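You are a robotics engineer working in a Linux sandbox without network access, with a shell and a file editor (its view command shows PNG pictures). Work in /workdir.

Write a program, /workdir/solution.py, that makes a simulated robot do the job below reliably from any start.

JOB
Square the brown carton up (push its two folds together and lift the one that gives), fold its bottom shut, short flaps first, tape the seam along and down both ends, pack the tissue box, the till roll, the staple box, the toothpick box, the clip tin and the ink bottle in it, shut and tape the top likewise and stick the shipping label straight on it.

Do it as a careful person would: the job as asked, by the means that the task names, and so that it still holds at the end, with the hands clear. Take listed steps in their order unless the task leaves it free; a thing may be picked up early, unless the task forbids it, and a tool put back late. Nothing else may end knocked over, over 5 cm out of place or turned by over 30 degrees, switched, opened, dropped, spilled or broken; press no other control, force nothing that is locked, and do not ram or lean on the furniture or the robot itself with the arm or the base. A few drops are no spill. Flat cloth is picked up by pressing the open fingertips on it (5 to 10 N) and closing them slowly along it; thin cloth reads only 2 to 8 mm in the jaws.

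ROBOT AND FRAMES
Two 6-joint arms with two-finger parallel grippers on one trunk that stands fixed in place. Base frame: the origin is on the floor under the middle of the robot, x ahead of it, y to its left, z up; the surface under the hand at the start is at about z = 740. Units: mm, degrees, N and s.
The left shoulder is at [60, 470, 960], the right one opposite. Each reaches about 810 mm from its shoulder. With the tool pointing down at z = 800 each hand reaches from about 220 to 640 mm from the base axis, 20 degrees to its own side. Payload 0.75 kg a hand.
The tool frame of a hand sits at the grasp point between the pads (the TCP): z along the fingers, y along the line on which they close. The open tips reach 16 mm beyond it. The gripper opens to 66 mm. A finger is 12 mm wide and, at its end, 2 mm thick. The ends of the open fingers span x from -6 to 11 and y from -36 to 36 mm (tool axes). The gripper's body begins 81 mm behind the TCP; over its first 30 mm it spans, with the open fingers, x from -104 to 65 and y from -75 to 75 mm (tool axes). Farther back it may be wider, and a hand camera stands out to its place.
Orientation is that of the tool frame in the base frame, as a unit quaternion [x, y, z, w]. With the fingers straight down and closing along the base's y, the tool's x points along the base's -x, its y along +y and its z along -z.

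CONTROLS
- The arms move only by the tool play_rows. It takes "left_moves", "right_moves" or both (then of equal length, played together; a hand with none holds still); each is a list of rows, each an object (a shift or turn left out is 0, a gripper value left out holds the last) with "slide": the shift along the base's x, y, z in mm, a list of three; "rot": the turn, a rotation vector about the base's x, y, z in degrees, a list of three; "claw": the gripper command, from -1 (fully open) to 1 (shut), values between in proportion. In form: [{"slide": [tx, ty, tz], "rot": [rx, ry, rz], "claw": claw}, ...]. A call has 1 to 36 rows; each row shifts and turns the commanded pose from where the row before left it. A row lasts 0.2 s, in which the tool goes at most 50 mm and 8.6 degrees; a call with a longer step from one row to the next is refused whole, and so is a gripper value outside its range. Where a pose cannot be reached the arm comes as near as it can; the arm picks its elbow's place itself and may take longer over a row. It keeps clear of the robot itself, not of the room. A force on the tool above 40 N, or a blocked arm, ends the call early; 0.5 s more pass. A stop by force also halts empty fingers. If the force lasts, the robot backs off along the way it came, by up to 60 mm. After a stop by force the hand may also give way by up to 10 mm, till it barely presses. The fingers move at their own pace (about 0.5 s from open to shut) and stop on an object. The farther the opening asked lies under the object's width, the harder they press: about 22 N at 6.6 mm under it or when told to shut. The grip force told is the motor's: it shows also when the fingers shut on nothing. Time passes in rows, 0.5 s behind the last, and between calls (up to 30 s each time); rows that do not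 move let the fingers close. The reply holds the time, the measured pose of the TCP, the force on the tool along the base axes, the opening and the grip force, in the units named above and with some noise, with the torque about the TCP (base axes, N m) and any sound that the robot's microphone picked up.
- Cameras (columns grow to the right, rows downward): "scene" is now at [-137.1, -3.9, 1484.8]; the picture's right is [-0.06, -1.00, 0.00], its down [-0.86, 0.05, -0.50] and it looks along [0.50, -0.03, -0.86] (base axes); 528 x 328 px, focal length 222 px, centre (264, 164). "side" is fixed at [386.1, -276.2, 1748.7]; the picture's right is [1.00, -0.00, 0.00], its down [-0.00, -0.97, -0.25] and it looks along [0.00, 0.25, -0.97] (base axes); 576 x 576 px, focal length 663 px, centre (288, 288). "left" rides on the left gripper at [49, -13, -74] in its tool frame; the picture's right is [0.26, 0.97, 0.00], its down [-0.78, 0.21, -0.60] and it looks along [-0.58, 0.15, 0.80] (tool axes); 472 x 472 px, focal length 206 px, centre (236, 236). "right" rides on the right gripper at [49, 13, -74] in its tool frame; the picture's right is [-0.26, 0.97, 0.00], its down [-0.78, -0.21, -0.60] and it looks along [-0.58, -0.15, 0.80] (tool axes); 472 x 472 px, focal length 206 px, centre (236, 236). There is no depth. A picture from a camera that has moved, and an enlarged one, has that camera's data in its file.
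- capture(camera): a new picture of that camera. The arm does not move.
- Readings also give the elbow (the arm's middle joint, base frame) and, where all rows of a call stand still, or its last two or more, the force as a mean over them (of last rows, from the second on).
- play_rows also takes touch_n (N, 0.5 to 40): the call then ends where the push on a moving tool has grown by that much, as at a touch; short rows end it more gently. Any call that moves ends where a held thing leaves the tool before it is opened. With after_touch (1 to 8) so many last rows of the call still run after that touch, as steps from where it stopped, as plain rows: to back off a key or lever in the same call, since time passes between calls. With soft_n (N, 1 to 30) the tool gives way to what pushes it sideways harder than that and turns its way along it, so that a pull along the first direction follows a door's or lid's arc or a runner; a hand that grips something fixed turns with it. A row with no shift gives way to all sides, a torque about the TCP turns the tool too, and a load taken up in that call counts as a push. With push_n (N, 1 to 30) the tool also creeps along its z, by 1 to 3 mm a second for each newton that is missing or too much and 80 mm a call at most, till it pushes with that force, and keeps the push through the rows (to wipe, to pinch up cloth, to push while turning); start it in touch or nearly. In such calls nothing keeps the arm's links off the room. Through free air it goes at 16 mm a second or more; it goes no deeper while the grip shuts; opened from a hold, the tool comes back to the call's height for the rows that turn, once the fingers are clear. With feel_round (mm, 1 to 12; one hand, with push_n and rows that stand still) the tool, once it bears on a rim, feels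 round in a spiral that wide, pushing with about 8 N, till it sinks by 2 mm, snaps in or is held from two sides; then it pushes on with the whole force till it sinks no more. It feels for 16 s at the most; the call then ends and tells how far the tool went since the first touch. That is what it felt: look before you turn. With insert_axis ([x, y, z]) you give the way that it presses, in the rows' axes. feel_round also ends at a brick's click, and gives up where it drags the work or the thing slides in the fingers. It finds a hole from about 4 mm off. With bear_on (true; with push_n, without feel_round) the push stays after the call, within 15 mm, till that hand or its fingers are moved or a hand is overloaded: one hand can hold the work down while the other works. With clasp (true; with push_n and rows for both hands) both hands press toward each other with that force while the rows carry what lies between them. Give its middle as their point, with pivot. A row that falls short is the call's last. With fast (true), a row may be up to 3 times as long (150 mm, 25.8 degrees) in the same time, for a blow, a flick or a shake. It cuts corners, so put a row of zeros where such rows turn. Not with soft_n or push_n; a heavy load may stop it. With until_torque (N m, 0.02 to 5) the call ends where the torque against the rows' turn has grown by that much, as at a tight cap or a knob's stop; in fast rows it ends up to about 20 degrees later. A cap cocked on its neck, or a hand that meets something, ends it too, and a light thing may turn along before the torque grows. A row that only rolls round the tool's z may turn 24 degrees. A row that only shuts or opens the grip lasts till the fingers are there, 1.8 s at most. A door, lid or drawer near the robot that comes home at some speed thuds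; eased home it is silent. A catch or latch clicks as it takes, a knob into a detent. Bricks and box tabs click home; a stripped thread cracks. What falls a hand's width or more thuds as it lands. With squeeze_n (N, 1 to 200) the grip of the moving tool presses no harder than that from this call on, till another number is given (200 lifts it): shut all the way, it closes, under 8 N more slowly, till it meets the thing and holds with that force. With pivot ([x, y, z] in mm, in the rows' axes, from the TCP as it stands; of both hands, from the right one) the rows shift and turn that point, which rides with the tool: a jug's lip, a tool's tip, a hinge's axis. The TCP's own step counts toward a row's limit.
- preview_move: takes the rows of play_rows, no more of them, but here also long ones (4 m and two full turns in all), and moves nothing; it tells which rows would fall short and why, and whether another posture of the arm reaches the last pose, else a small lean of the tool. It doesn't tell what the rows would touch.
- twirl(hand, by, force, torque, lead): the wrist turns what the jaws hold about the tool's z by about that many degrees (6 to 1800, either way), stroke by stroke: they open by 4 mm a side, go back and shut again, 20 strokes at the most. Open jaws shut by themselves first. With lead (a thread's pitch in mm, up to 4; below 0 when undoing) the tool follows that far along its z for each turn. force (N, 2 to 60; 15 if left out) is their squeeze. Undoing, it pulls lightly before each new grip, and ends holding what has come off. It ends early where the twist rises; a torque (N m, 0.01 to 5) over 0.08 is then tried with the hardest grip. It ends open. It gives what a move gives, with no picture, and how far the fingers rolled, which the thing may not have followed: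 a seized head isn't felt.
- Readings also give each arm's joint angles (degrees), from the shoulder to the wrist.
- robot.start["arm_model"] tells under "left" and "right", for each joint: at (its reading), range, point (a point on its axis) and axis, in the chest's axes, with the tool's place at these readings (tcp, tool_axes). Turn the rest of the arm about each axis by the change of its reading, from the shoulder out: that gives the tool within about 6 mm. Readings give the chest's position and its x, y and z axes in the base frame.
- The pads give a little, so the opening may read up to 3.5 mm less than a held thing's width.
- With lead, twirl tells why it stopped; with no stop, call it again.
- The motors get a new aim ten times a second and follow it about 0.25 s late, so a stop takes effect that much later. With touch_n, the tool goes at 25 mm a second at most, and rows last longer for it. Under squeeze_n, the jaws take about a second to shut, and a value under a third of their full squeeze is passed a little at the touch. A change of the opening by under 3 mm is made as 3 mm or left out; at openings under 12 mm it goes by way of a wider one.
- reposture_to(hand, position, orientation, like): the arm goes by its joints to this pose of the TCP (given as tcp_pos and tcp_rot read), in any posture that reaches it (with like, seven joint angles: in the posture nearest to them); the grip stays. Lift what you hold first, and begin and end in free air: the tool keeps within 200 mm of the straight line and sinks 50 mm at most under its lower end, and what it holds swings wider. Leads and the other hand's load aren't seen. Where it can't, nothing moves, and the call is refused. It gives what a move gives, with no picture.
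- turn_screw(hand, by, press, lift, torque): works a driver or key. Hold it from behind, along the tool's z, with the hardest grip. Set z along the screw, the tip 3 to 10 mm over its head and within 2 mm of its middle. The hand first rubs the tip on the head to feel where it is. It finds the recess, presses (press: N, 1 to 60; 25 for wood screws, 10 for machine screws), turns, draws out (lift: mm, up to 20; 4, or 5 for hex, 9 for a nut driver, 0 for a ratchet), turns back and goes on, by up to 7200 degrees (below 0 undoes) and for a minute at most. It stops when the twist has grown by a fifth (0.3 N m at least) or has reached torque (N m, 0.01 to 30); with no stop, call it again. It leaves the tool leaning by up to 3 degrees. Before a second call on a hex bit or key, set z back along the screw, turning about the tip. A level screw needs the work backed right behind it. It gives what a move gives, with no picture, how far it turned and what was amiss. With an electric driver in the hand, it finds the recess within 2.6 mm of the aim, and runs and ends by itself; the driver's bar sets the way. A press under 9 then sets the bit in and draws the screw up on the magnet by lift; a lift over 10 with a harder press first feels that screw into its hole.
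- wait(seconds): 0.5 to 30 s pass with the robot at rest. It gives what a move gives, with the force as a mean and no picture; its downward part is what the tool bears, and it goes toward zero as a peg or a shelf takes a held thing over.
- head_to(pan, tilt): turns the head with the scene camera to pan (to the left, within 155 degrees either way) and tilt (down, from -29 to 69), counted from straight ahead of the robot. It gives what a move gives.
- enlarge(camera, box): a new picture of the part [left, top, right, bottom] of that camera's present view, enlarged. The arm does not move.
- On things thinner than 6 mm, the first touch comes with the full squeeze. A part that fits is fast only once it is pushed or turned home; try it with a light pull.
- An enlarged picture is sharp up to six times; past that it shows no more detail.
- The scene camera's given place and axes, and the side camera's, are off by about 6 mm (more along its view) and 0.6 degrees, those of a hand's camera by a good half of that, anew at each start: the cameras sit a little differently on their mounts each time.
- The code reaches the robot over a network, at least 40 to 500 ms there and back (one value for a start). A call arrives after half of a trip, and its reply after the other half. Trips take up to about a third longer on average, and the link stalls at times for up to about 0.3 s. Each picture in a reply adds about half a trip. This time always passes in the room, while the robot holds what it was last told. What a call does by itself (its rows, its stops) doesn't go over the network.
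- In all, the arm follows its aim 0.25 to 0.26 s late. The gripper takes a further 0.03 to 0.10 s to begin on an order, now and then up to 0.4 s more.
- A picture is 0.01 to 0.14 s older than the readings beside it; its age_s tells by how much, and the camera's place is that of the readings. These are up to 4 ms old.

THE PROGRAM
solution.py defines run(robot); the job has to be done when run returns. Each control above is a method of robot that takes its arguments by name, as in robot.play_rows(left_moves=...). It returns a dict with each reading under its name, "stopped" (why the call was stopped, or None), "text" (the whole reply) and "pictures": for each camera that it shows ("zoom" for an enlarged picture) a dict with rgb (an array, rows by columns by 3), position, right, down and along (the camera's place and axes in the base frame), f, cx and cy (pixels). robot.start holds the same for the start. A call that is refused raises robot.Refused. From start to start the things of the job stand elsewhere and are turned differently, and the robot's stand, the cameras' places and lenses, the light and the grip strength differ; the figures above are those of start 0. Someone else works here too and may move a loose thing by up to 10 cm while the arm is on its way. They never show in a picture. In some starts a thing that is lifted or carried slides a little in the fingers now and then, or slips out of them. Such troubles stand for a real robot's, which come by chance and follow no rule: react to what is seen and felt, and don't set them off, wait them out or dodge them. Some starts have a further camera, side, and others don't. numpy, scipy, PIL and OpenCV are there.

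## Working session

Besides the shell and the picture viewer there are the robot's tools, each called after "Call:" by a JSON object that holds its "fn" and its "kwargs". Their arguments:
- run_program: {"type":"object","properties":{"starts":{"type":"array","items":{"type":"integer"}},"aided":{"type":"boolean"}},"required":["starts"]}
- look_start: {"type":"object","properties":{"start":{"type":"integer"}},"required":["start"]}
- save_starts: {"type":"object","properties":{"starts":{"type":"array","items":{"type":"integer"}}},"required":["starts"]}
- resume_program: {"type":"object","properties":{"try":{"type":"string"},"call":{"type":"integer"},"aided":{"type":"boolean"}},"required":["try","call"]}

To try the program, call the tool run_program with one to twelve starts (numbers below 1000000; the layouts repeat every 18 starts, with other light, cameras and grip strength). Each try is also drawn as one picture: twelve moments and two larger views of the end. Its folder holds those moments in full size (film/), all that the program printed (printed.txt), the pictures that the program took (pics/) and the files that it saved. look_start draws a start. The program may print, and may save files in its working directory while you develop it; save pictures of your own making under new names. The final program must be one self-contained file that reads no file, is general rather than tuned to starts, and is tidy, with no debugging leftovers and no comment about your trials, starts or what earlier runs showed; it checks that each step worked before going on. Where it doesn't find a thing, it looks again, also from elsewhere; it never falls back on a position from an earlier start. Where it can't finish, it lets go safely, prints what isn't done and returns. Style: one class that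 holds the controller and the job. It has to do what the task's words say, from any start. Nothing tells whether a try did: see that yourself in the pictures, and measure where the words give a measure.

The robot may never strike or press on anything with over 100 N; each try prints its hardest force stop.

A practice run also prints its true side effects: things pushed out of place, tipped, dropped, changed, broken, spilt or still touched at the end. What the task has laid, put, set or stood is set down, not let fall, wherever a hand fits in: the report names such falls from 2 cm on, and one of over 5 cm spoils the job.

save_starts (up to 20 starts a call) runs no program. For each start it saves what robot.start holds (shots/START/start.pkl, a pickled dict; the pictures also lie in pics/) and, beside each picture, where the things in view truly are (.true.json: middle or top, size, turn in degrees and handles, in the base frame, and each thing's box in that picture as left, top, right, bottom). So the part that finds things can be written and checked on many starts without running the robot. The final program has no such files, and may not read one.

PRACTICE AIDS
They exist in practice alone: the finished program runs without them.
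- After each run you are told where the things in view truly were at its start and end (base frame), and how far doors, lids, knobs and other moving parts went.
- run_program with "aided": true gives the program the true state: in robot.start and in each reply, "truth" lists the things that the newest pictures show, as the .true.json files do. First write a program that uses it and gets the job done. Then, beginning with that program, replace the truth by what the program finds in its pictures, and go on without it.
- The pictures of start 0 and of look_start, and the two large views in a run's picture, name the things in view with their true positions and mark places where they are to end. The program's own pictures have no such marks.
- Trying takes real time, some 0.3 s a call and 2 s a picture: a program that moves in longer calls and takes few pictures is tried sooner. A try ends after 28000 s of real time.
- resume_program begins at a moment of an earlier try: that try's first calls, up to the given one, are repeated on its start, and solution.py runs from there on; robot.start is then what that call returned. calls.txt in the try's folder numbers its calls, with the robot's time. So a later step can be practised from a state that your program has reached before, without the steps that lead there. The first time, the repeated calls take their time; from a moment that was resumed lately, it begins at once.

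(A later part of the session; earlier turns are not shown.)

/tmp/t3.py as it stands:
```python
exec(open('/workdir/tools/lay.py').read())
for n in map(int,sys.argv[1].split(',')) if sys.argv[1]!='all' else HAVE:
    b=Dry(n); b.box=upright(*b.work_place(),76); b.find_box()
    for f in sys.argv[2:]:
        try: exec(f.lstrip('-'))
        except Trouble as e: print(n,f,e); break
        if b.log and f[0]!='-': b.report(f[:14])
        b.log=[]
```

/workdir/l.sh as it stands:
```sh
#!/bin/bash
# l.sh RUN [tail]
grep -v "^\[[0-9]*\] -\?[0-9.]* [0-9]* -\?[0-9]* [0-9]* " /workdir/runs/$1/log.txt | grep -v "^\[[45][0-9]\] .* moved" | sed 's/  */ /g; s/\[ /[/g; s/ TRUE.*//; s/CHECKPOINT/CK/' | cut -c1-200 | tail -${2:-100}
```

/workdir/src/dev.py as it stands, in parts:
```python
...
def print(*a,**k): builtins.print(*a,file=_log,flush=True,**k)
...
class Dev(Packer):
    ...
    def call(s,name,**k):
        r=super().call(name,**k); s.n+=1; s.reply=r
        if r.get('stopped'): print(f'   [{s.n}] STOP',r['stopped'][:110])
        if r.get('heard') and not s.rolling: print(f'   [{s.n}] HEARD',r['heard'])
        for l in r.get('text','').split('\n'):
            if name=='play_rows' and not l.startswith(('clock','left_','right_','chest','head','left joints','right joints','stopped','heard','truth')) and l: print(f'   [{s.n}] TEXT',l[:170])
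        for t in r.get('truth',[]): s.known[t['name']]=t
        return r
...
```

```bash
cd /workdir && grep -n "STOP\|TEXT\|RESYNC" runs/113_start71/log.txt | cut -c1-220; sed -n '/^\[32[0-9]\]/,/^\[46[0-9]\]/p' runs/113_start71/log.txt | sed 's/  */ /g; s/\[ /[/g' | cut -c1-160 | head -40; cat runs/113_start71/printed.txt | tail -12 | cut -c1-300
```

```text
78:   [341] STOP stopped in row 7 (left hand): the held thing left the tool; the commanded pose is now the measured one
79:[341] RESYNC left [  2.9   7.2 -11.4   2.2   3.1  -7.4]
88:   [401] STOP stopped in row 1 (left hand): the force on the tool passed its limit at 55 N (the readings are from after the 
89:   [401] TEXT stops so far: 1, the hardest at 55 N
90:[401] RESYNC left [ 0.   4.6  0.6  0.2 -2.9 -0.2]
91:   [402] TEXT stops so far: 1, the hardest at 55 N
92:   [403] TEXT stops so far: 1, the hardest at 55 N
93:   [404] TEXT stops so far: 1, the hardest at 55 N
94:   [405] TEXT stops so far: 1, the hardest at 55 N
97:   [413] TEXT stops so far: 1, the hardest at 55 N
98:   [414] TEXT stops so far: 1, the hardest at 55 N
99:   [416] TEXT stops so far: 1, the hardest at 55 N
100:   [417] TEXT stops so far: 1, the hardest at 55 N
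101:   [418] TEXT stops so far: 1, the hardest at 55 N
102:   [419] TEXT stops so far: 1, the hardest at 55 N
103:   [420] TEXT stops so far: 1, the hardest at 55 N
104:   [421] TEXT stops so far: 1, the hardest at 55 N
105:   [422] TEXT stops so far: 1, the hardest at 55 N
107:   [424] TEXT stops so far: 1, the hardest at 55 N
108:   [425] TEXT stops so far: 1, the hardest at 55 N
109:   [426] TEXT stops so far: 1, the hardest at 55 N
110:   [427] TEXT stops so far: 1, the hardest at 55 N
111:   [428] TEXT stops so far: 1, the hardest at 55 N
112:   [429] TEXT stops so far: 1, the hardest at 55 N
113:   [430] TEXT stops so far: 1, the hardest at 55 N
115:   [438] TEXT stops so far: 1, the hardest at 55 N
116:   [439] TEXT stops so far: 1, the hardest at 55 N
117:   [441] TEXT stops so far: 1, the hardest at 55 N
118:   [442] TEXT stops so far: 1, the hardest at 55 N
119:   [443] TEXT stops so far: 1, the hardest at 55 N
120:   [444] TEXT stops so far: 1, the hardest at 55 N
121:   [445] TEXT stops so far: 1, the hardest at 55 N
122:   [446] TEXT stops so far: 1, the hardest at 55 N
123:   [447] TEXT stops so far: 1, the hardest at 55 N
124:   [448] TEXT stops so far: 1, the hardest at 55 N
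125:   [449] TEXT stops so far: 1, the hardest at 55 N
127:   [451] TEXT stops so far: 1, the hardest at 55 N
128:   [452] TEXT stops so far: 1, the hardest at 55 N
129:   [453] TEXT stops so far: 1, the hardest at 55 N
130:   [454] TEXT stops so far: 1, the hardest at 55 N
131:   [455] TEXT stops so far: 1, the hardest at 55 N
132:   [456] TEXT stops so far: 1, the hardest at 55 N
134:   [464] TEXT stops so far: 1, the hardest at 55 N
135:   [465] TEXT stops so far: 1, the hardest at 55 N
136:   [466] TEXT stops so far: 1, the hardest at 55 N
137:   [468] TEXT stops so far: 1, the hardest at 55 N
138:   [469] TEXT stops so far: 1, the hardest at 55 N
139:   [470] TEXT stops so far: 1, the hardest at 55 N
140:   [471] TEXT stops so far: 1, the hardest at 55 N
141:   [472] TEXT stops so far: 1, the hardest at 55 N
142:   [473] TEXT stops so far: 1, the hardest at 55 N
143:   [474] TEXT stops so far: 1, the hardest at 55 N
144:   [475] TEXT stops so far: 1, the hardest at 55 N
145:   [476] TEXT stops so far: 1, the hardest at 55 N
146:   [477] TEXT stops so far: 1, the hardest at 55 N
147:   [478] TEXT stops so far: 1, the hardest at 55 N
148:   [479] TEXT stops so far: 1, the hardest at 55 N
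149:   [480] TEXT stops so far: 1, the hardest at 55 N
151:   [482] TEXT stops so far: 1, the hardest at 55 N
152:   [483] TEXT stops so far: 1, the hardest at 55 N
153:   [484] TEXT stops so far: 1, the hardest at 55 N
154:   [485] TEXT stops so far: 1, the hardest at 55 N
155:   [486] TEXT stops so far: 1, the hardest at 55 N
156:   [487] TEXT stops so far: 1, the hardest at 55 N
157:   [489] TEXT stops so far: 1, the hardest at 55 N
158:   [496] TEXT stops so far: 1, the hardest at 55 N
159:   [497] TEXT stops so far: 1, the hardest at 55 N
160:[497] RESYNC right [ 0.4 -1.3  2.6 -0.8 -1.5  1.8]
161:   [498] TEXT stops so far: 1, the hardest at 55 N
162:   [499] TEXT stops so far: 1, the hardest at 55 N
163:   [501] TEXT stops so far: 1, the hardest at 55 N
164:   [502] TEXT stops so far: 1, the hardest at 55 N
165:   [503] TEXT stops so far: 1, the hardest at 55 N
166:   [504] TEXT stops so far: 1, the hardest at 55 N
167:   [505] TEXT stops so far: 1, the hardest at 55 N
168:   [506] TEXT stops so far: 1, the hardest at 55 N
169:   [507] TEXT stops so far: 1, the hardest at 55 N
170:   [508] TEXT stops so far: 1, the hardest at 55 N
171:   [509] TEXT stops so far: 1, the hardest at 55 N
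172:   [510] TEXT stops so far: 1, the hardest at 55 N
173:   [511] TEXT stops so far: 1, the hardest at 55 N
174:   [512] TEXT stops so far: 1, the hardest at 55 N
175:   [513] TEXT stops so far: 1, the hardest at 55 N
177:   [515] TEXT stops so far: 1, the hardest at 55 N
178:   [516] TEXT stops so far: 1, the hardest at 55 N
179:   [517] TEXT stops so far: 1, the hardest at 55 N
180:   [518] TEXT stops so far: 1, the hardest at 55 N
181:   [519] TEXT stops so far: 1, the hardest at 55 N
182:   [520] TEXT stops so far: 1, the hardest at 55 N
183:   [521] TEXT stops so far: 1, the hardest at 55 N
184:   [523] TEXT stops so far: 1, the hardest at 55 N
185:   [529] TEXT stops so far: 1, the hardest at 55 N
186:[529] RESYNC left [-0.6 -0.1 -0.9  2.2  0.2 -2.6]
187:   [530] TEXT stops so far: 1, the hardest at 55 N
188:   [531] TEXT stops so far: 1, the hardest at 55 N
189:   [533] TEXT stops so far: 1, the hardest at 55 N
190:   [534] TEXT stops so far: 1, the hardest at 55 N
191:   [535] TEXT stops so far: 1, the hardest at 55 N
192:   [536] TEXT stops so far: 1, the hardest at 55 N
193:   [537] TEXT stops so far: 1, the hardest at 55 N
194:   [538] TEXT stops so far: 1, the hardest at 55 N
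195:   [539] TEXT stops so far: 1, the hardest at 55 N
196:   [540] TEXT stops so far: 1, the hardest at 55 N
197:   [541] TEXT stops so far: 1, the hardest at 55 N
198:   [542] TEXT stops so far: 1, the hardest at 55 N
200:   [544] TEXT stops so far: 1, the hardest at 55 N
201:   [545] TEXT stops so far: 1, the hardest at 55 N
202:   [546] TEXT stops so far: 1, the hardest at 55 N
203:   [547] TEXT stops so far: 1, the hardest at 55 N
204:   [548] TEXT stops so far: 1, the hardest at 55 N
205:   [549] TEXT stops so far: 1, the hardest at 55 N
206:   [555] TEXT stops so far: 1, the hardest at 55 N
207:   [556] TEXT stops so far: 1, the hardest at 55 N
208:   [557] TEXT stops so far: 1, the hardest at 55 N
210:   [559] TEXT stops so far: 1, the hardest at 55 N
211:   [560] TEXT stops so far: 1, the hardest at 55 N
213:   [567] TEXT stops so far: 1, the hardest at 55 N
214:   [568] TEXT stops so far: 1, the hardest at 55 N
215:   [569] TEXT stops so far: 1, the hardest at 55 N
216:   [571] TEXT stops so far: 1, the hardest at 55 N
217:   [572] TEXT stops so far: 1, the hardest at 55 N
218:   [573] TEXT stops so far: 1, the hardest at 55 N
219:   [574] TEXT stops so far: 1, the hardest at 55 N
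220:   [575] TEXT stops so far: 1, the hardest at 55 N
221:   [576] TEXT stops so far: 1, the hardest at 55 N
222:   [577] TEXT stops so far: 1, the hardest at 55 N
223:   [578] TEXT stops so far: 1, the hardest at 55 N
224:   [579] TEXT stops so far: 1, the hardest at 55 N
225:   [580] TEXT stops so far: 1, the hardest at 55 N
226:   [581] TEXT stops so far: 1, the hardest at 55 N
228:   [583] TEXT stops so far: 1, the hardest at 55 N
229:   [584] TEXT stops so far: 1, the hardest at 55 N
230:   [585] TEXT stops so far: 1, the hardest at 55 N
231:   [586] TEXT stops so far: 1, the hardest at 55 N
232:   [587] TEXT stops so far: 1, the hardest at 55 N
233:   [588] TEXT stops so far: 1, the hardest at 55 N
234:   [590] TEXT stops so far: 1, the hardest at 55 N
235:   [595] TEXT stops so far: 1, the hardest at 55 N
236:   [596] TEXT stops so far: 1, the hardest at 55 N
238:   [598] TEXT stops so far: 1, the hardest at 55 N
239:   [599] TEXT stops so far: 1, the hardest at 55 N
240:   [600] TEXT stops so far: 1, the hardest at 55 N
241:   [601] TEXT stops so far: 1, the hardest at 55 N
242:   [602] TEXT stops so far: 1, the hardest at 55 N
243:   [603] TEXT stops so far: 1, the hardest at 55 N
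244:   [604] TEXT stops so far: 1, the hardest at 55 N
245:   [605] TEXT stops so far: 1, the hardest at 55 N
246:   [606] TEXT stops so far: 1, the hardest at 55 N
248:   [608] TEXT stops so far: 1, the hardest at 55 N
249:   [609] TEXT stops so far: 1, the hardest at 55 N
250:   [610] TEXT stops so far: 1, the hardest at 55 N
251:   [611] TEXT stops so far: 1, the hardest at 55 N
252:   [612] TEXT stops so far: 1, the hardest at 55 N
253:   [613] TEXT stops so far: 1, the hardest at 55 N
255:   [618] TEXT stops so far: 1, the hardest at 55 N
256:   [619] TEXT stops so far: 1, the hardest at 55 N
257:[619] RESYNC right [ 0.2 -0.2 -0.2  1.8  0.6 -2. ]
258:   [620] TEXT stops so far: 1, the hardest at 55 N
259:   [621] TEXT stops so far: 1, the hardest at 55 N
260:   [623] TEXT stops so far: 1, the hardest at 55 N
261:   [624] TEXT stops so far: 1, the hardest at 55 N
262:   [625] TEXT stops so far: 1, the hardest at 55 N
263:   [626] TEXT stops so far: 1, the hardest at 55 N
264:   [627] TEXT stops so far: 1, the hardest at 55 N
265:   [628] TEXT stops so far: 1, the hardest at 55 N
266:   [629] TEXT stops so far: 1, the hardest at 55 N
267:   [630] TEXT stops so far: 1, the hardest at 55 N
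268:   [631] TEXT stops so far: 1, the hardest at 55 N
269:   [632] TEXT stops so far: 1, the hardest at 55 N
271:   [634] TEXT stops so far: 1, the hardest at 55 N
272:   [635] TEXT stops so far: 1, the hardest at 55 N
273:   [636] TEXT stops so far: 1, the hardest at 55 N
274:   [637] TEXT stops so far: 1, the hardest at 55 N
275:   [638] TEXT stops so far: 1, the hardest at 55 N
276:   [639] TEXT stops so far: 1, the hardest at 55 N
277:   [641] TEXT stops so far: 1, the hardest at 55 N
278:   [645] TEXT stops so far: 1, the hardest at 55 N
279:   [646] TEXT stops so far: 1, the hardest at 55 N
280:   [647] TEXT stops so far: 1, the hardest at 55 N
281:   [649] TEXT stops so far: 1, the hardest at 55 N
282:   [650] TEXT stops so far: 1, the hardest at 55 N
283:   [651] TEXT stops so far: 1, the hardest at 55 N
284:   [652] TEXT stops so far: 1, the hardest at 55 N
285:   [653] TEXT stops so far: 1, the hardest at 55 N
286:   [654] TEXT stops so far: 1, the hardest at 55 N
287:   [655] TEXT stops so far: 1, the hardest at 55 N
288:   [656] TEXT stops so far: 1, the hardest at 55 N
289:   [657] TEXT stops so far: 1, the hardest at 55 N
290:   [658] TEXT stops so far: 1, the hardest at 55 N
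291:   [659] TEXT stops so far: 1, the hardest at 55 N
292:   [660] TEXT stops so far: 1, the hardest at 55 N
294:   [662] TEXT stops so far: 1, the hardest at 55 N
295:   [663] TEXT stops so far: 1, the hardest at 55 N
296:   [664] TEXT stops so far: 1, the hardest at 55 N
297:   [665] TEXT stops so far: 1, the hardest at 55 N
298:   [666] TEXT stops so far: 1, the hardest at 55 N
299:   [667] TEXT stops so far: 1, the hardest at 55 N
300:   [669] TEXT stops so far: 1, the hardest at 55 N
301:   [672] TEXT stops so far: 1, the hardest at 55 N
302:   [673] TEXT stops so far: 1, the hardest at 55 N
303:   [675] TEXT stops so far: 1, the hardest at 55 N
304:   [676] TEXT stops so far: 1, the hardest at 55 N
305:   [677] TEXT stops so far: 1, the hardest at 55 N
306:   [678] TEXT stops so far: 1, the hardest at 55 N
307:   [679] TEXT stops so far: 1, the hardest at 55 N
308:   [680] TEXT stops so far: 1, the hardest at 55 N
309:   [681] TEXT stops so far: 1, the hardest at 55 N
310:   [682] TEXT stops so far: 1, the hardest at 55 N
311:   [683] TEXT stops so far: 1, the hardest at 55 N
312:   [684] TEXT stops so far: 1, the hardest at 55 N
313:   [685] TEXT stops so far: 1, the hardest at 55 N
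315:   [687] TEXT stops so far: 1, the hardest at 55 N
316:   [688] TEXT stops so far: 1, the hardest at 55 N
317:   [689] TEXT stops so far: 1, the hardest at 55 N
318:   [690] TEXT stops so far: 1, the hardest at 55 N
319:   [691] TEXT stops so far: 1, the hardest at 55 N
320:   [692] TEXT stops so far: 1, the hardest at 55 N
321:   [693] TEXT stops so far: 1, the hardest at 55 N
322:   [694] TEXT stops so far: 1, the hardest at 55 N
323:   [697] TEXT stops so far: 1, the hardest at 55 N
324:   [698] TEXT stops so far: 1, the hardest at 55 N
325:   [699] TEXT stops so far: 1, the hardest at 55 N
326:   [701] TEXT stops so far: 1, the hardest at 55 N
327:   [702] TEXT stops so far: 1, the hardest at 55 N
328:   [703] TEXT stops so far: 1, the hardest at 55 N
329:   [704] TEXT stops so far: 1, the hardest at 55 N
330:   [705] TEXT stops so far: 1, the hardest at 55 N
331:   [706] TEXT stops so far: 1, the hardest at 55 N
332:   [707] TEXT stops so far: 1, the hardest at 55 N
333:   [708] TEXT stops so far: 1, the hardest at 55 N
334:   [709] TEXT stops so far: 1, the hardest at 55 N
335:   [710] TEXT stops so far: 1, the hardest at 55 N
336:   [711] TEXT stops so far: 1, the hardest at 55 N
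338:   [713] TEXT stops so far: 1, the hardest at 55 N
339:   [714] TEXT stops so far: 1, the hardest at 55 N
340:   [715] TEXT stops so far: 1, the hardest at 55 N
341:   [716] TEXT stops so far: 1, the hardest at 55 N
342:   [718] TEXT stops so far: 1, the hardest at 55 N
344:   [720] TEXT stops so far: 1, the hardest at 55 N
345:   [722] TEXT stops so far: 1, the hardest at 55 N
346:   [723] TEXT stops so far: 1, the hardest at 55 N
348:   [724] TEXT stops so far: 1, the hardest at 55 N
349:   [725] TEXT stops so far: 1, the hardest at 55 N
350:   [726] TEXT stops so far: 1, the hardest at 55 N
351:   [728] TEXT stops so far: 1, the hardest at 55 N
352:   [729] TEXT stops so far: 1, the hardest at 55 N
353:   [730] TEXT stops so far: 1, the hardest at 55 N
354:   [731] TEXT stops so far: 1, the hardest at 55 N
355:   [733] TEXT stops so far: 1, the hardest at 55 N
356:   [734] TEXT stops so far: 1, the hardest at 55 N
357:   [735] TEXT stops so far: 1, the hardest at 55 N
358:   [736] TEXT stops so far: 1, the hardest at 55 N
359:   [738] TEXT stops so far: 1, the hardest at 55 N
360:   [739] TEXT stops so far: 1, the hardest at 55 N
361:   [740] TEXT stops so far: 1, the hardest at 55 N
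362:   [741] TEXT stops so far: 1, the hardest at 55 N
364:   [742] TEXT stops so far: 1, the hardest at 55 N
365:   [743] TEXT stops so far: 1, the hardest at 55 N
366:   [745] TEXT stops so far: 1, the hardest at 55 N
367:   [746] TEXT stops so far: 1, the hardest at 55 N
368:   [747] TEXT stops so far: 1, the hardest at 55 N
370:   [749] TEXT stops so far: 1, the hardest at 55 N
372:   [751] TEXT stops so far: 1, the hardest at 55 N
374:   [753] TEXT stops so far: 1, the hardest at 55 N
375:   [754] TEXT stops so far: 1, the hardest at 55 N
376:   [755] TEXT stops so far: 1, the hardest at 55 N
377:   [756] TEXT stops so far: 1, the hardest at 55 N
378:   [757] TEXT stops so far: 1, the hardest at 55 N
379:   [758] TEXT stops so far: 1, the hardest at 55 N
382:   [760] TEXT stops so far: 1, the hardest at 55 N
383:   [762] TEXT stops so far: 1, the hardest at 55 N
384:   [764] TEXT stops so far: 1, the hardest at 55 N
385:[764] RESYNC left [-0.5  0.6 -2.1  3.7  1.5 -3.5]
386:   [765] TEXT stops so far: 1, the hardest at 55 N
387:   [766] TEXT stops so far: 1, the hardest at 55 N
388:   [767] TEXT stops so far: 1, the hardest at 55 N
389:   [768] TEXT stops so far: 1, the hardest at 55 N
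390:   [769] TEXT stops so far: 1, the hardest at 55 N
391:   [770] TEXT left hand out of reach, approached as far as the arm can: row 1 (row 1: the arm would meet the robot's body; short by 9.0 mm and 1.0 degrees)
392:   [770] TEXT stops so far: 1, the hardest at 55 N
393:   [771] TEXT stops so far: 1, the hardest at 55 N
394:   [773] TEXT stops so far: 1, the hardest at 55 N
395:   [775] TEXT stops so far: 1, the hardest at 55 N
396:   [776] TEXT stops so far: 1, the hardest at 55 N
397:   [777] TEXT stops so far: 1, the hardest at 55 N
398:   [778] TEXT stops so far: 1, the hardest at 55 N
400:   [779] TEXT stops so far: 1, the hardest at 55 N
401:   [780] TEXT stops so far: 1, the hardest at 55 N
403:   [782] TEXT stops so far: 1, the hardest at 55 N
405:   [784] TEXT stops so far: 1, the hardest at 55 N
407:   [786] TEXT stops so far: 1, the hardest at 55 N
409:   [788] TEXT stops so far: 1, the hardest at 55 N
411:   [791] TEXT stops so far: 1, the hardest at 55 N
412:   [792] TEXT stops so far: 1, the hardest at 55 N
413:   [793] TEXT stops so far: 1, the hardest at 55 N
415:   [795] TEXT stops so far: 1, the hardest at 55 N
416:   [796] TEXT stops so far: 1, the hardest at 55 N
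417:   [797] TEXT stops so far: 1, the hardest at 55 N
418:   [798] TEXT stops so far: 1, the hardest at 55 N
420:   [800] TEXT stops so far: 1, the hardest at 55 N
421:   [801] TEXT stops so far: 1, the hardest at 55 N
422:   [802] TEXT stops so far: 1, the hardest at 55 N
423:   [803] TEXT stops so far: 1, the hardest at 55 N
425:   [805] TEXT stops so far: 1, the hardest at 55 N
427:   [807] TEXT stops so far: 1, the hardest at 55 N
429:   [809] TEXT stops so far: 1, the hardest at 55 N
431:   [811] TEXT stops so far: 1, the hardest at 55 N
433:   [813] TEXT stops so far: 1, the hardest at 55 N
435:   [815] TEXT stops so far: 1, the hardest at 55 N
437:   [817] TEXT stops so far: 1, the hardest at 55 N
439:   [819] TEXT stops so far: 1, the hardest at 55 N
441:   [821] TEXT stops so far: 1, the hardest at 55 N
443:   [823] TEXT stops so far: 1, the hardest at 55 N
445:   [825] TEXT stops so far: 1, the hardest at 55 N
447:   [827] TEXT stops so far: 1, the hardest at 55 N
449:   [829] TEXT stops so far: 1, the hardest at 55 N
451:   [831] TEXT stops so far: 1, the hardest at 55 N
453:   [833] TEXT stops so far: 1, the hardest at 55 N
455:   [835] TEXT stops so far: 1, the hardest at 55 N
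457:   [837] TEXT stops so far: 1, the hardest at 55 N
459:   [839] TEXT stops so far: 1, the hardest at 55 N
461:   [841] TEXT stops so far: 1, the hardest at 55 N
463:   [843] TEXT stops so far: 1, the hardest at 55 N
465:   [845] TEXT stops so far: 1, the hardest at 55 N
467:   [847] TEXT stops so far: 1, the hardest at 55 N
469:   [849] TEXT stops so far: 1, the hardest at 55 N
471:   [851] TEXT stops so far: 1, the hardest at 55 N
473:   [853] TEXT stops so far: 1, the hardest at 55 N
475:   [855] TEXT stops so far: 1, the hardest at 55 N
477:   [857] TEXT stops so far: 1, the hardest at 55 N
479:   [859] TEXT stops so far: 1, the hardest at 55 N
481:   [861] TEXT stops so far: 1, the hardest at 55 N
483:   [863] TEXT stops so far: 1, the hardest at 55 N
485:   [865] TEXT stops so far: 1, the hardest at 55 N
487:   [867] TEXT stops so far: 1, the hardest at 55 N
489:   [869] TEXT stops so far: 1, the hardest at 55 N
491:   [871] TEXT stops so far: 1, the hardest at 55 N
493:   [873] TEXT stops so far: 1, the hardest at 55 N
495:   [875] TEXT stops so far: 1, the hardest at 55 N
496:   [876] TEXT stops so far: 1, the hardest at 55 N
497:   [877] TEXT stops so far: 1, the hardest at 55 N
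499:   [879] TEXT stops so far: 1, the hardest at 55 N
500:   [880] TEXT stops so far: 1, the hardest at 55 N
501:   [881] TEXT stops so far: 1, the hardest at 55 N
502:   [882] TEXT stops so far: 1, the hardest at 55 N
503:   [883] TEXT stops so far: 1, the hardest at 55 N
504:   [884] TEXT stops so far: 1, the hardest at 55 N
505:   [885] TEXT stops so far: 1, the hardest at 55 N
506:   [886] TEXT stops so far: 1, the hardest at 55 N
508:   [890] TEXT stops so far: 1, the hardest at 55 N
509:[890] RESYNC left [-0.4 -1.4  3.1  1.9 -1.5 -1.7]
510:   [891] TEXT stops so far: 1, the hardest at 55 N
511:   [893] TEXT stops so far: 1, the hardest at 55 N
512:   [894] TEXT stops so far: 1, the hardest at 55 N
513:   [896] TEXT stops so far: 1, the hardest at 55 N
516:   [899] TEXT stops so far: 1, the hardest at 55 N
517:   [900] TEXT stops so far: 1, the hardest at 55 N
518:   [901] TEXT stops so far: 1, the hardest at 55 N
519:   [902] TEXT stops so far: 1, the hardest at 55 N
520:   [903] TEXT stops so far: 1, the hardest at 55 N
521:   [905] TEXT stops so far: 1, the hardest at 55 N
522:   [906] TEXT stops so far: 1, the hardest at 55 N
524:   [907] TEXT stops so far: 1, the hardest at 55 N
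525:   [908] TEXT stops so far: 1, the hardest at 55 N
526:   [909] TEXT stops so far: 1, the hardest at 55 N
527:   [910] TEXT stops so far: 1, the hardest at 55 N
528:   [911] TEXT stops so far: 1, the hardest at 55 N
529:   [912] TEXT stops so far: 1, the hardest at 55 N
530:   [913] TEXT stops so far: 1, the hardest at 55 N
532:   [915] TEXT stops so far: 1, the hardest at 55 N
533:   [916] TEXT stops so far: 1, the hardest at 55 N
534:   [917] TEXT stops so far: 1, the hardest at 55 N
535:   [918] TEXT stops so far: 1, the hardest at 55 N
536:   [919] TEXT stops so far: 1, the hardest at 55 N
537:   [920] TEXT stops so far: 1, the hardest at 55 N
538:   [921] TEXT stops so far: 1, the hardest at 55 N
539:   [922] TEXT stops so far: 1, the hardest at 55 N
540:   [923] TEXT stops so far: 1, the hardest at 55 N
541:   [924] TEXT stops so far: 1, the hardest at 55 N
542:   [925] TEXT stops so far: 1, the hardest at 55 N
543:   [926] TEXT stops so far: 1, the hardest at 55 N
544:   [927] TEXT stops so far: 1, the hardest at 55 N
545:   [928] TEXT stops so far: 1, the hardest at 55 N
546:   [929] TEXT stops so far: 1, the hardest at 55 N
547:   [930] TEXT stops so far: 1, the hardest at 55 N
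548:   [931] TEXT stops so far: 1, the hardest at 55 N
549:   [932] TEXT stops so far: 1, the hardest at 55 N
550:   [933] TEXT stops so far: 1, the hardest at 55 N
551:   [934] TEXT stops so far: 1, the hardest at 55 N
552:   [935] TEXT stops so far: 1, the hardest at 55 N
```

```bash
cd /workdir && for s in 70 65; do echo == $s; sed -n '/CHECKPOINT.*tape/,$p' runs/113_start$s/log.txt | sed 's/  */ /g; s/\[ /[/g; s/q=0//; s/ st \[0 0 0\]//' | cut -c1-140 | head -44 | tail -42; done
```

```text
== 70
[227] grasp at [359 226 -56] lean 1 a=-36 pin [-9 -4 0] wag [-1 0] .67 TRUE [360 227 -57]
[229] grasp at [355 243 -46] lean 1 a=-36 pin [-10 -3 -1] wag [-1 0] .68 TRUE [355 243 -47]
[231] grasp at [358 244 -44] lean 1 a=-41 pin [-11 -3 -2] wag [-1 0] .67 TRUE [358 244 -45]
[233] grasp at [356 246 -44] lean 1 a=-45 pin [-10 -3 -2] wag [0 0] .66 TRUE [357 246 -44]
[238] grasp at [138 -1 78] lean 20 a=-48 pin [-14 -4 0] wag [-1 0] .66 TRUE [138 -3 77]
[242] grasp at [-141 7 74] lean 20 a=-48 pin [-17 -2 1] wag [-1 0] .71 TRUE [-141 4 74]
[247] grasp at [-134 1 -44] lean 2 a=-48 pin [-16 -4 2] wag [-1 0] .65 TRUE [-135 -1 -45]
[249] -128 0 -41 3 0 0 at [-130 8 -49] lean 3 a=-47 pin [-19 -2 0] wag [0 -1] .62 TRUE [-129 3 -47] st [0 -1 2] 
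[251] -120.5 0 -41 3 1.65 0 at [-124 6 -39] lean 3 a=-46 pin [-21 0 0] wag [0 -4] .65 TRUE [-124 0 -36] st [0 -2 0] rip
[253] -120.5 0 -41 3 3 0 at [-123 7 -39] lean 2 a=-45 pin [-21 -2 1] wag [0 -7] .58 TRUE [-123 0 -36] st [0 -3 -1] rip
[255] -120.5 0 -30 3 3 0 at [-124 -5 -30] lean 3 a=-47 pin [-22 0 -1] wag [-2 -9] .61 TRUE [-124 -11 -27] st [0 -4 -2] 
[257] -120.5 0 -17 3 3 0 at [-122 -6 -17] lean 2 a=-47 pin [-21 -1 1] wag [-5 -9] .66 TRUE [-122 -12 -14] st [0 -4 -2] 
[259] -120.5 0 -17 3 3.9 0 at [-119 -12 -19] lean 1 a=-50 pin [-19 -3 2] wag [-9 -12] .67 TRUE [-119 -16 -19] st [0 -6 0] 
[261] -120.5 0 -17 3 4.8 0 at [-117 -15 -18] lean 2 a=-53 pin [-20 -3 1] wag [-13 -15] .71 TRUE [-117 -18 -18] st [0 -6 0] 
[263] -120.5 5 -17 3 4.8 0 at [-121 -3 -23] lean 4 a=-54 pin [-23 2 0] wag [-16 -19] .66 TRUE [-122 -8 -21] st [0 -4 0] 
[265] -120.5 -5 -17 3 4.8 0 at [-118 -5 -14] lean 1 a=-55 pin [-24 -1 -1] wag [-17 -20] .67 TRUE [-118 -12 -11] st [0 -5 -2] 
[267] -120.5 0 -4 3 4.8 0 at [-69 12 14] lean -8 a=-55 pin [-21 4 -1] wag [-12 -11] .59 TRUE [-57 9 14] st [0 -7 -6] 
[269] -120.5 0 -4 3 4.8 0 at [-25 2 2] lean -14 a=-61 pin [-28 0 -4] wag [0 -2] .63x2 TRUE [-25 -7 7] st [0 -15 -6] snap
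[271] -120.5 0 -4 3 4.8 0 at [-55 -1 9] lean -7 a=-63 pin [-25 -4 -2] wag [0 0] .66 TRUE [-54 -6 11] st [0 -15 -11] 
[273] -120.5 5 -4 3 4.8 0 at [-58 0 9] lean -6 a=-67 pin [-23 -2 -1] wag [1 2] .63 TRUE [-58 -4 9] st [0 -15 -15] 
[275] -120.5 -5 -4 3 4.8 0 at [-57 -1 10] lean -7 a=-69 pin [-23 -4 -1] wag [1 5] .55 TRUE [-56 -5 11] st [0 -15 -15] 
[277] -126 0 -2 3 0 0 at [-69 -4 10] lean -10 a=-70 pin [-21 -5 0] wag [3 12] .58 TRUE [-69 -7 10] st [-5 -14 -15] 
[279] -128 8 68 14 0 0 at [-166 3 53] lean 21 a=-66 pin [-22 -2 3] wag [0 4] .72 TRUE [-167 0 52] st [-1 -6 -3] 
[281] -90 8 68 14 0 0 at [-99 -1 61] lean 15 a=-67 pin [-22 -2 3] wag [1 3] .72 TRUE [-99 -3 60] st [3 -1 1] 
[283] -90 4 40 10 0 0 at [-98 -4 43] lean 12 a=-69 pin [-23 -3 1] wag [1 2] .71 TRUE [-98 -6 42] st [4 -1 -1] 
[285] -90 0 17 8 0 0 at [-88 2 18] lean 8 a=-68 pin [-22 -3 3] wag [1 2] .72 TRUE [-88 0 17] st [2 -1 -1] 
[287] -90 0 12 8 0 3.85 at [-90 2 10] lean 8 a=-67 pin [-23 -3 4] wag [1 2] .71 TRUE [-90 -2 10] st [2 0 0] 
[289] -90 0 12 8 0 7 at [-90 -2 11] lean 8 a=-67 pin [-22 -3 3] wag [0 2] .70 TRUE [-90 -4 10] st [2 0 0] 
[291] -90 0 12 8 0 9.1 at [-90 0 11] lean 8 a=-67 pin [-22 -3 4] wag [0 2] .69 TRUE [-89 -3 10] st [2 0 0] 
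[293] -90 0 12 8 0 11.2 at [-90 -2 11] lean 9 a=-67 pin [-22 -3 4] wag [0 2] .69 TRUE [-90 -4 9] st [1 1 0] 
[295] -90 5 12 8 0 11.2 at [-91 0 11] lean 8 a=-68 pin [-21 -3 3] wag [1 2] .68 TRUE [-91 -3 10] st [3 3 0] 
[297] -90 -5 12 8 0 11.2 at [-90 -1 11] lean 9 a=-67 pin [-22 -3 3] wag [-1 2] .69 TRUE [-90 -4 10] st [1 2 0] 
[299] -80 0 12 8 0 11.2 at [-90 -1 11] lean 10 a=-66 pin [-22 -3 3] wag [-1 1] .70 TRUE [-90 -4 10] st [5 5 0] 
[301] -80 0 12 8 0 11.2 at [-89 -2 11] lean 11 a=-66 pin [-22 -3 4] wag [-2 0] .68 TRUE [-89 -5 10] st [8 7 0] 
[303] -80 0 12 8 0 11.2 at [-88 -1 11] lean 10 a=-65 pin [-22 -3 4] wag [-2 0] .69 TRUE [-88 -4 10] st [12 9 0] 
[305] -80 5 12 8 0 11.2 at [-86 -1 11] lean 11 a=-65 pin [-22 -2 4] wag [-1 -1] .68 TRUE [-87 -3 9] st [15 12 0] 
[307] -80 -5 12 8 0 11.2 at [-76 0 10] lean 10 a=-66 pin [-22 -3 3] wag [-1 -1] .70 TRUE [-76 -3 10] st [12 9 0] 
[309] -56 0 12 8 0 11.2 at [-59 0 10] lean 10 a=-65 pin [-23 -2 3] wag [-1 -1] .68 TRUE [-59 -4 10] st [13 10 0] 
[311] -56 0 12 8 0 11.2 at [-56 0 9] lean 10 a=-65 pin [-22 -2 2] wag [-1 -1] .70 TRUE [-56 -4 10] st [13 11 0] 
[313] -56 0 12 8 0 11.2 at [-55 2 9] lean 10 a=-65 pin [-23 -2 1] wag [-1 -1] .68 TRUE [-56 -3 10] st [13 11 0] 
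[315] -56 5 12 8 0 11.2 at [-56 0 10] lean 10 a=-66 pin [-22 -2 3] wag [-1 -1] .68 TRUE [-56 -3 10] st [13 11 0] 
[317] -56 -5 12 8 0 11.2 at [-52 3 9] lean 10 a=-65 pin [-23 -3 4] wag [-2 -1] .67 TRUE [-53 -2 10] st [12 8 0] 
== 65
CHECKPOINT 179 tape t=335
[197] grip right 21.7 27.5
[200] grasp at [344 263 -49] lean 0 a=-21 pin [-11 -5 7] wag [0 0] .62 TRUE [346 265 -51]
[202] grasp at [344 265 -48] lean -0 a=-25 pin [-11 -6 6] wag [0 0] .60 TRUE [346 268 -50]
[204] grasp at [346 266 -50] lean -0 a=-30 pin [-13 -5 5] wag [0 0] .61 TRUE [347 267 -51]
[206] grasp at [347 267 -50] lean -0 a=-35 pin [-13 -4 4] wag [0 0] .61 TRUE [347 268 -50]
[210] grasp at [139 11 69] lean 20 a=-35 pin [-23 -3 6] wag [-1 1] .65 TRUE [138 9 70]
[212] grasp at [-140 9 74] lean 20 a=-35 pin [-25 -3 7] wag [-1 1] .67 TRUE [-141 6 74]
[216] grasp at [-138 4 -48] lean 3 a=-35 pin [-30 -3 7] wag [0 1] .69 TRUE [-139 0 -48]
[218] -128 0 -41 3 0 0 at [-128 2 -46] lean 2 a=-33 pin [-30 -3 10] wag [-1 1] .69 TRUE [-128 -1 -46] st [1 0 3] 
[220] -120.5 0 -41 3 1.65 0 at [-122 0 -37] lean 3 a=-33 pin [-30 -3 11] wag [-1 -1] .68 TRUE [-122 -3 -37] st [0 1 1] 
[222] -120.5 0 -41 3 3 0 at [-122 11 -40] lean 3 a=-32 pin [-30 -2 10] wag [0 -6] .66 TRUE [-123 9 -40] st [0 -2 -1] 
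[224] -120.5 0 -41 3 3.9 0 at [-118 11 -38] lean 2 a=-30 pin [-30 -3 12] wag [1 -7] .64 TRUE [-119 8 -39] st [0 -5 -2] rip
[226] -120.5 0 -30 3 3.9 0 at [-119 -1 -32] lean 3 a=-30 pin [-31 -2 10] wag [1 -7] .68 TRUE [-120 -5 -31] st [0 -4 -2] 
[228] -120.5 0 -17 3 3.9 0 at [-119 -7 -19] lean 3 a=-32 pin [-33 -1 10] wag [-2 -8] .69 TRUE [-120 -11 -17] st [0 -5 -2] rip
[230] -120.5 0 -4 3 3.9 0 at [-113 -6 2] lean 2 a=-33 pin [-32 -2 11] wag [-5 -8] .70 TRUE [-113 -11 3] st [0 -5 -4] 
[232] -126 0 -2 3 0 0 at [-129 21 -11] lean 3 a=-26 pin [-31 -4 12] wag [-1 0] .68 TRUE [-129 19 -13] st [1 1 1] 
CRASH RuntimeError('the right arm does not reach [377. -101. 1246.]') [('tape', 1718), ('tape_seam', 1688), ('roll', 2133), ('roll', 1654), 
```

```bash
cd /workdir && sed -i "s/'stopped','heard','truth'))/'stopped','heard','truth','stops so far'))/" src/dev.py && sed -i 's#^grep -v "^\\\[\[0-9\]\*\\\] -#grep -v -e "stops so far" -e "^\\[[0-9]*\\] -#' l.sh && cat > tools/wall.py <<'E'
import re,sys,glob
key=sys.argv[1]
for f in sorted(sum((glob.glob(f'runs/{p}*/log.txt') for p in sys.argv[2:]),[])):
    o=''
    for l in open(f):
        l=re.sub(r'\[ +','[',re.sub(' +',' ',l))
        m=re.match(r'\[\d+\] (\S+) (\S+) (\S+) (\S+) (\S+) (\S+) at \[(\S+) (\S+) (\S+)\] lean \S+ a=(\S+) pin \[(\S+) \S+ (\S+)\] wag \[(\S+) (\S+)\].*?(?:TRUE \[\S+ (\S+) \S+\])? st \[.*?\] ?(.*)',l)
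        if m and m[1]==key and m[4] in('3','80'):
            if not o: o=f"{f[5:-8].replace('_start','/')} a{m[10]} p{m[11]},{m[12]}:"
            if len(o)<150: o+=f" {abs(float(m[5])):.0f}N,v{m[8]}/{m[15] or ''},w{m[14]}{'R' if 'rip' in m[16] else ''}"
        elif o: print(o); o=''
E
python3 tools/wall.py -120.5 104 110 113
```

```text
104/36 a-34 p-15,0: 3N,v11/11,w-6R 3N,v6/4,w-6R 3N,v-1/-2,w-6R 3N,v-4/-5,w-6R
104/38 a-32 p-16,6: 3N,v12/10,w-6R 3N,v3/1,w-6 3N,v-2/-4,w-6R 3N,v-2/-4,w-6R
104/38 a-30 p-18,5: 3N,v8/,w-5R 3N,v9/,w-6 3N,v4/,w-6R 3N,v-8/,w-6R
104/42 a-31 p-14,5: 3N,v12/9,w-6R 3N,v4/1,w-6 3N,v-5/-7,w-6R 3N,v-7/-9,w-6R
104/43 a-38 p-18,1: 3N,v7/7,w-6 3N,v4/4,w-6 3N,v-5/-4,w-6 3N,v-1/1,w-6
104/45 a-36 p-14,5: 3N,v17/16,w-5 3N,v-3/-3,w-5R 3N,v1/0,w-6R 3N,v0/-1,w-6R
104/45 a-24 p-14,3: 3N,v8/,w-6R 3N,v5/,w-6 3N,v-1/,w-6R 3N,v-2/,w-7R
110/37 a-34 p-20,-4: 2N,v5/0,w-4R 3N,v15/10,w-6R 3N,v-1/-7,w-7 3N,v-4/-11,w-7R 3N,v-3/-8,w-7
110/37 a-19 p-15,3: 2N,v4/,w-3 3N,v7/,w-6R 3N,v-1/,w-6 3N,v-5/,w-6R 3N,v-1/,w-6
110/47 a-49 p-19,-3: 2N,v-5/-7,w-3R 3N,v4/-1,w-6 3N,v3/-2,w-8 3N,v-3/-8,w-8R 3N,v-2/-5,w-9
110/48 a-41 p-15,3: 2N,v1/-3,w-4 3N,v5/1,w-7R 3N,v1/-1,w-7 3N,v0/-2,w-7R 3N,v-3/-6,w-7
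110/48 a-23 p-20,4: 2N,v2/,w-4 3N,v6/,w-7R 3N,v2/,w-7 3N,v1/,w-7R 3N,v0/,w-7
110/50 a-48 p-20,-4: 2N,v5/-1,w-4 3N,v0/-4,w-7R 3N,v-1/-7,w-8 3N,v-2/-8,w-9R 3N,v-6/-11,w-9
110/50 a-32 p-13,3: 2N,v-2/,w-2 3N,v8/,w-5R 3N,v-1/,w-6 3N,v-2/,w-6R 3N,v-2/,w-5
110/51 a-44 p-17,-3: 2N,v2/0,w-2 3N,v7/5,w-5R 3N,v6/3,w-6 3N,v0/-5,w-6R 3N,v-2/-5,w-6
110/51 a-24 p-20,-3: 2N,v1/,w-2 3N,v4/,w-5 4N,v4/,w-6R 4N,v1/,w-6 4N,v0/,w-6R 4N,v-3/,w-6
110/53 a-35 p-22,-2: 2N,v2/-2,w-3 3N,v9/5,w-6R 3N,v2/-1,w-6 3N,v-1/-5,w-7R 3N,v-1/-4,w-6
110/53 a-21 p-18,1: 2N,v0/,w-3 3N,v2/,w-6R 3N,v-3/,w-6 3N,v-3/,w-6 4N,v-1/,w-6R 4N,v0/,w-6
110/54 a-39 p-19,-3: 2N,v3/-3,w-3 3N,v8/1,w-6R 3N,v5/-3,w-7 3N,v-1/-8,w-6R 3N,v-5/-10,w-6
110/54 a-24 p-15,1: 2N,v3/,w-2 3N,v7/,w-6 4N,v2/,w-6R 4N,v-3/,w-6 4N,v-3/,w-6R 4N,v0/,w-6
113/59 a-52 p-13,2: 2N,v0/-1,w-3 3N,v2/1,w-7R 3N,v5/0,w-8 3N,v0/-7,w-8R 3N,v0/-6,w-8
113/59 a-28 p-19,2: 2N,v1/-3,w-4 3N,v9/5,w-7R 3N,v0/-3,w-7 3N,v-1/-5,w-7R 3N,v1/-1,w-6
113/60 a-36 p-15,1: 2N,v3/-4,w-3 3N,v13/6,w-7R 3N,v-2/-8,w-7 3N,v0/-7,w-7R 3N,v-2/-6,w-7
113/65 a-33 p-30,11: 2N,v0/-3,w-1 3N,v11/9,w-6 4N,v11/8,w-7R 4N,v-1/-5,w-7 4N,v-7/-11,w-8R 4N,v-6/-11,w-8
113/67 a-38 p-20,1: 2N,v3/0,w-2 3N,v8/4,w-6R 3N,v1/-2,w-6 3N,v0/-4,w-6R 3N,v-5/-7,w-6
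113/68 a-44 p-21,-4: 2N,v4/-2,w-2 3N,v5/-1,w-6R 3N,v0/-6,w-6 3N,v0/-8,w-7R 3N,v-1/-7,w-7
113/68 a-20 p-16,6: 2N,v-2/,w-1R 3N,v1/,w-4 3N,v4/,w-6 3N,v-1/,w-6R 3N,v0/,w-6
113/70 a-46 p-21,0: 2N,v6/0,w-4R 3N,v7/0,w-7R 3N,v-5/-11,w-9 3N,v-6/-12,w-9 4N,v-12/-16,w-12 5N,v-15/-18,w-15 5N,v-3/-8,w-19 5N,v-5/-12,w-20 5N,v12/9,w-11
113/71 a-45 p-18,0: 2N,v7/4,w-3R 3N,v7/4,w-6 3N,v4/-1,w-7 3N,v0/-5,w-7R 3N,v-5/-8,w-7
113/71 a-18 p-14,8: 2N,v3/,w-2R
113/71 a-18 p-15,8: 3N,v3/,w-5
113/71 a-18 p-15,8: 3N,v2/,w-6R
113/71 a-19 p-15,8: 3N,v-3/,w-6R
113/71 a-19 p-14,7: 3N,v-2/,w-6
113/72 a-40 p-19,-5: 2N,v3/-5,w-3 3N,v6/-2,w-6R 3N,v0/-8,w-6 3N,v-3/-10,w-6R 3N,v5/-3,w-7
113/72 a-20 p-15,0: 2N,v2/,w-2 3N,v6/,w-5 4N,v7/,w-6R 4N,v-5/,w-6 4N,v-1/,w-7R 4N,v-1/,w-7
```

```bash
cd /workdir && python3 tools/wall.py 120.5 113 | cut -c1-170; cat tools/lay.py tools/t3.py dry.sh
```

```text
113/59 a-53 p-18,-1: 2N,v-3/-4,w0R 4N,v-3/-2,w3R 4N,v-3/-2,w4 4N,v-2/-1,w6R 4N,v-2/-1,w7
113/59 a-27 p-18,5: 2N,v-3/,w0R 4N,v-1/,w4R 4N,v2/,w5 4N,v2/,w5 4N,v0/,w5R
113/60 a-35 p-15,-1: 2N,v-2/-2,w1R 4N,v-2/-2,w2 4N,v0/0,w2 4N,v0/1,w2R 4N,v-1/-1,w2R
113/67 a-39 p-19,-1: 2N,v-3/-3,w0 4N,v-1/0,w1R 4N,v-2/0,w1R 4N,v0/2,w1 4N,v2/3,w2R
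113/68 a-46 p-25,-6: 2N,v-3/-2,w2R 4N,v0/0,w2 4N,v-2/-1,w3R 4N,v-3/-2,w5R 4N,v2/4,w6
113/68 a-21 p-17,-2: 2N,v-2/,w1R 4N,v2/,w5R 4N,v3/,w5 4N,v3/,w6 4N,v0/,w5R
113/71 a-47 p-17,0: 2N,v-2/-1,w2R 4N,v-2/0,w2 4N,v2/3,w3R 4N,v-2/1,w3 4N,v-1/2,w2R
113/71 a-21 p-17,4: 2N,v-4/,w1R
113/71 a-21 p-17,4: 4N,v-2/,w3
113/71 a-21 p-16,4: 4N,v1/,w5R
113/71 a-21 p-16,4: 4N,v2/,w5
113/71 a-21 p-17,4: 4N,v0/,w5R
113/72 a-39 p-16,-4: 2N,v-1/-2,w1R 4N,v-2/-3,w3R 4N,v0/-1,w4 4N,v1/1,w4 4N,v-1/-2,w4R
113/72 a-21 p-16,-3: 2N,v-3/,w1 4N,v-2/,w3R 4N,v0/,w5R 4N,v2/,w5 4N,v1/,w4R
exec(open('/workdir/tools/L.py').read())
import re,zlib
EDGE=[234,266,230,256,324,240,254,284,270,240,238,276,268,288,242,258,304,256]
def truth(n):
    K={}
    for f in sorted(glob.glob(f'/workdir/shots/{n}/pics/*.true.json')):
        d=json.load(open(f)); K|={t['name']:t for t in (d if isinstance(d,list) else d.get('things',d.get('truth')))}
    for f in sorted(glob.glob('/workdir/runs/*/d_*_gun.pkl')):
        if int(f.split('start')[1].split('/')[0])%18==n: return K|pickle.load(open(f,'rb'))['known']
    return K
HAVE=list(range(18))
class Dry(Packer):
    def __init__(s,n):
        class R: start=pickle.load(open(f'/workdir/shots/{n}/start.pkl','rb'))
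        s.dry=False; super().__init__(R); s.dry=True; s.known=K=truth(n); s.jaw={h:66 for h in HANDS}; s.log=[]; s.no=n
        for h in HANDS: s.posture[h]=PARK.copy(); s.goal[h]=s.forward(h,PARK)
        for f in sorted(glob.glob('/workdir/runs/1*/log.txt'))[::-1]:
            m=re.search(r'CHECKPOINT (\d+) square_up',open(f).read())
            if m and int(f.split('start')[1].split('/')[0])%18==n:
                d=pickle.loads(zlib.decompress(open(f.replace('log.txt',f'ck_{m[1]}.pkl'),'rb').read()))
                for k in 'things flat edge gun gun_home label goods'.split(): setattr(s,k,d[k])
                s.box=lying(*s.flat); return
        t=K.get('brown carton inside'); s.flat=A(*(t['top']+Rz(t['yaw'])[:,1]*45)[:2],t['yaw']) if t else A(*K['brown carton']['centre'][:2],K['brown carton']['yaw']); s.edge=EDGE[n]; s.box=lying(*s.flat)
        m=A(*s.flat[:2],0)+Rz(s.flat[2])[:,0]*80; s.things['sheet']=[standing(m[0]+330,m[1],0,(200,600,400))]
        at=lambda n:A(*K[n]['centre'][:2],K[n]['yaw'])
        s.gun=s.gun_home=at('red tape gun'); s.label=at('shipping label'); s.find_gun(); s.find_label()
        for a,b in(('gun board','tape gun board'),('goods board',)*2):
            if b in K: t=K[b]; s.things[a]=[(Rz(t['yaw']),A(*t['centre']),A(*t['size'])/2)]
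        for g in GOODS: s.goods[g]=at(g); s.find_good(g)
    def seek(s,name,near,*a): return near[:3]
    def look_closer(s,*a): return np.zeros(4)
    def find_held_label(s,*a): return 0,0
    def see(s,c): return View(np.zeros((9,9,3),np.float32),A(0,0,0),np.eye(3),9,A(4,4))
    def zoom(s,*a): return s.see(0)
    def dump(s,*a,**k): pass
    def joints(s,h): return s.posture[h] if s.dry else super().joints(h)
    def opening(s,h): return s.jaw[h]
    def play(s,postures,jaws=None,hold=0,**o):
        s.jaw.update({h:o or s.width for h,o in (jaws or {}).items()})
        for k in range(len(next(iter(postures.values())))):
            for h in postures: s.posture[h]=postures[h][k]
            s.log.append((dict(s.posture),dict(s.jaw),{h:s.balls(h) for h in HANDS}))
        for h in postures: s.goal[h]=s.forward(h,s.posture[h])
    def slide_flat(s,p): f=s.flat; super().slide_flat(p); s.note+=f' slide{np.round(s.flat-f).astype(int)}'
    def span(s): return max(super().span(),371) if s.tip('right')[2]<760 else super().span()
    note=''; width=2
    def report(s,tag='',skip=('carton','tape gun','table',*GOODS)):
        o=f'{s.no:2d} {tag}'
        for h in HANDS:
            qs=[l[0][h] for l in s.log]; k=int(np.argmin([min(margin(q),q[2]-24,abs(q[4])) for q in qs])); q=qs[k]
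            B=[l[2][h] for l in s.log]
            c=min((gaps(np.vstack([x[16:] for x in B]),bs).min(),nm[:7]) for nm,bs in s.things.items() if nm not in skip)
            o+=f' | {h[0]} sl {min(margin(q),q[2]-24,abs(q[4])):3.0f} cl {c[0]:3.0f} {c[1]:7s}'
        d=[apart(*(l[2][h] for h in HANDS)) for l in s.log]
        print(' '.join(o.split()),f'arms {min(d):.0f}',s.note); s.log=[]; s.note=''
    def find_box(s,*a,**k): s.things['carton']=panels(s.box)
    def find_grasp(s): pass
    def bare_length(s):
        import io,contextlib
        with contextlib.redirect_stdout(io.StringIO()): super().bare_length()
        return 0
    def carry(s,h,n,*a,**k):
        s.width=GOODS[n].width
        try: r=super().carry(h,n,*a,**k); y=s.goods[n][1]
        finally: s.width=2
        s.note+=f" {h[0] if y<300 else chr(65)}:{n[:3]}"; return r
    def swivel(s,n): super().swivel(n); s.note+=f' SW:{n[:3]}'
    def bottom(s): s.box=upright(*s.work_place(),76); s.find_box()
    def packing(s): s.box=Box(A(*s.work_place(PACKING_PLACE)[:2],792.25),Rz(-95),90,(0,0,0,0),(90,)*4); s.find_box()
    def top(s,f=0):
        for n in GOODS: s.things.pop(n,0)
        s.box=Box(A(*s.work_place()[:2],792.25),Rz(-95),90,(f,)*4,(90,)*4); s.find_box(); s.note=f'{s.box.middle[:2]}'
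    def take_gun(s,a): s.width=22; r=super().take_gun(a); s.width=2; return r
    def plan_label(s):
        r=super().plan_label(); s.note+=f" skew {wrap(heading(r[0][1][1][:,2])-s.label[2]-90):.0f} dir {heading(r[3][:,1]):.0f} v {(r[2]-s.box.middle)@s.box.R[:,1]:.0f}"; return r
def resumed(run,ck):
    b=Dry(int(run.split('start')[1])%18); f=f'/workdir/runs/{run}/{ck}.pkl'
    d=pickle.loads(zlib.decompress(load(f)['state'] if ck[0]=='v' else open(f,'rb').read()))
    b.__dict__.update({k:v for k,v in d.items() if k!='known'}); b.box=Box(*b.box); return b
def why(b,h,q,opening):
    B=b.balls(h,q,opening); return sorted((round(gaps(B,bs).min()),n,int(gaps(B,bs).argmin())) for n,bs in b.things.items())[:4]
Dry.note_tape=lambda *a:0
exec(open('/workdir/tools/lay.py').read())
import traceback
for n in map(int,sys.argv[1].split(',')) if sys.argv[1]!='all' else HAVE:
    b=Dry(n)
    for f in sys.argv[2:]:
        try: exec(f.lstrip('-'))
        except Trouble as e: print(n,f,'FAIL',e,[x.name for x in traceback.extract_tb(e.__traceback__)][2:],b.note[:150]); break
        if b.log and f[0]!='-': b.report(f[2:9])
        b.log=[]; b.note=''
#!/bin/bash
cd /workdir; export OMP_NUM_THREADS=1
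python3 tools/t3.py 0,2,4,6,8,10,12,14,16 "$@" > /tmp/o0 2>&1 & python3 tools/t3.py 1,3,5,7,9,11,13,15,17 "$@" > /tmp/o1 2>&1; wait; cat /tmp/o0 /tmp/o1 | sort -s -n -k1,1
```

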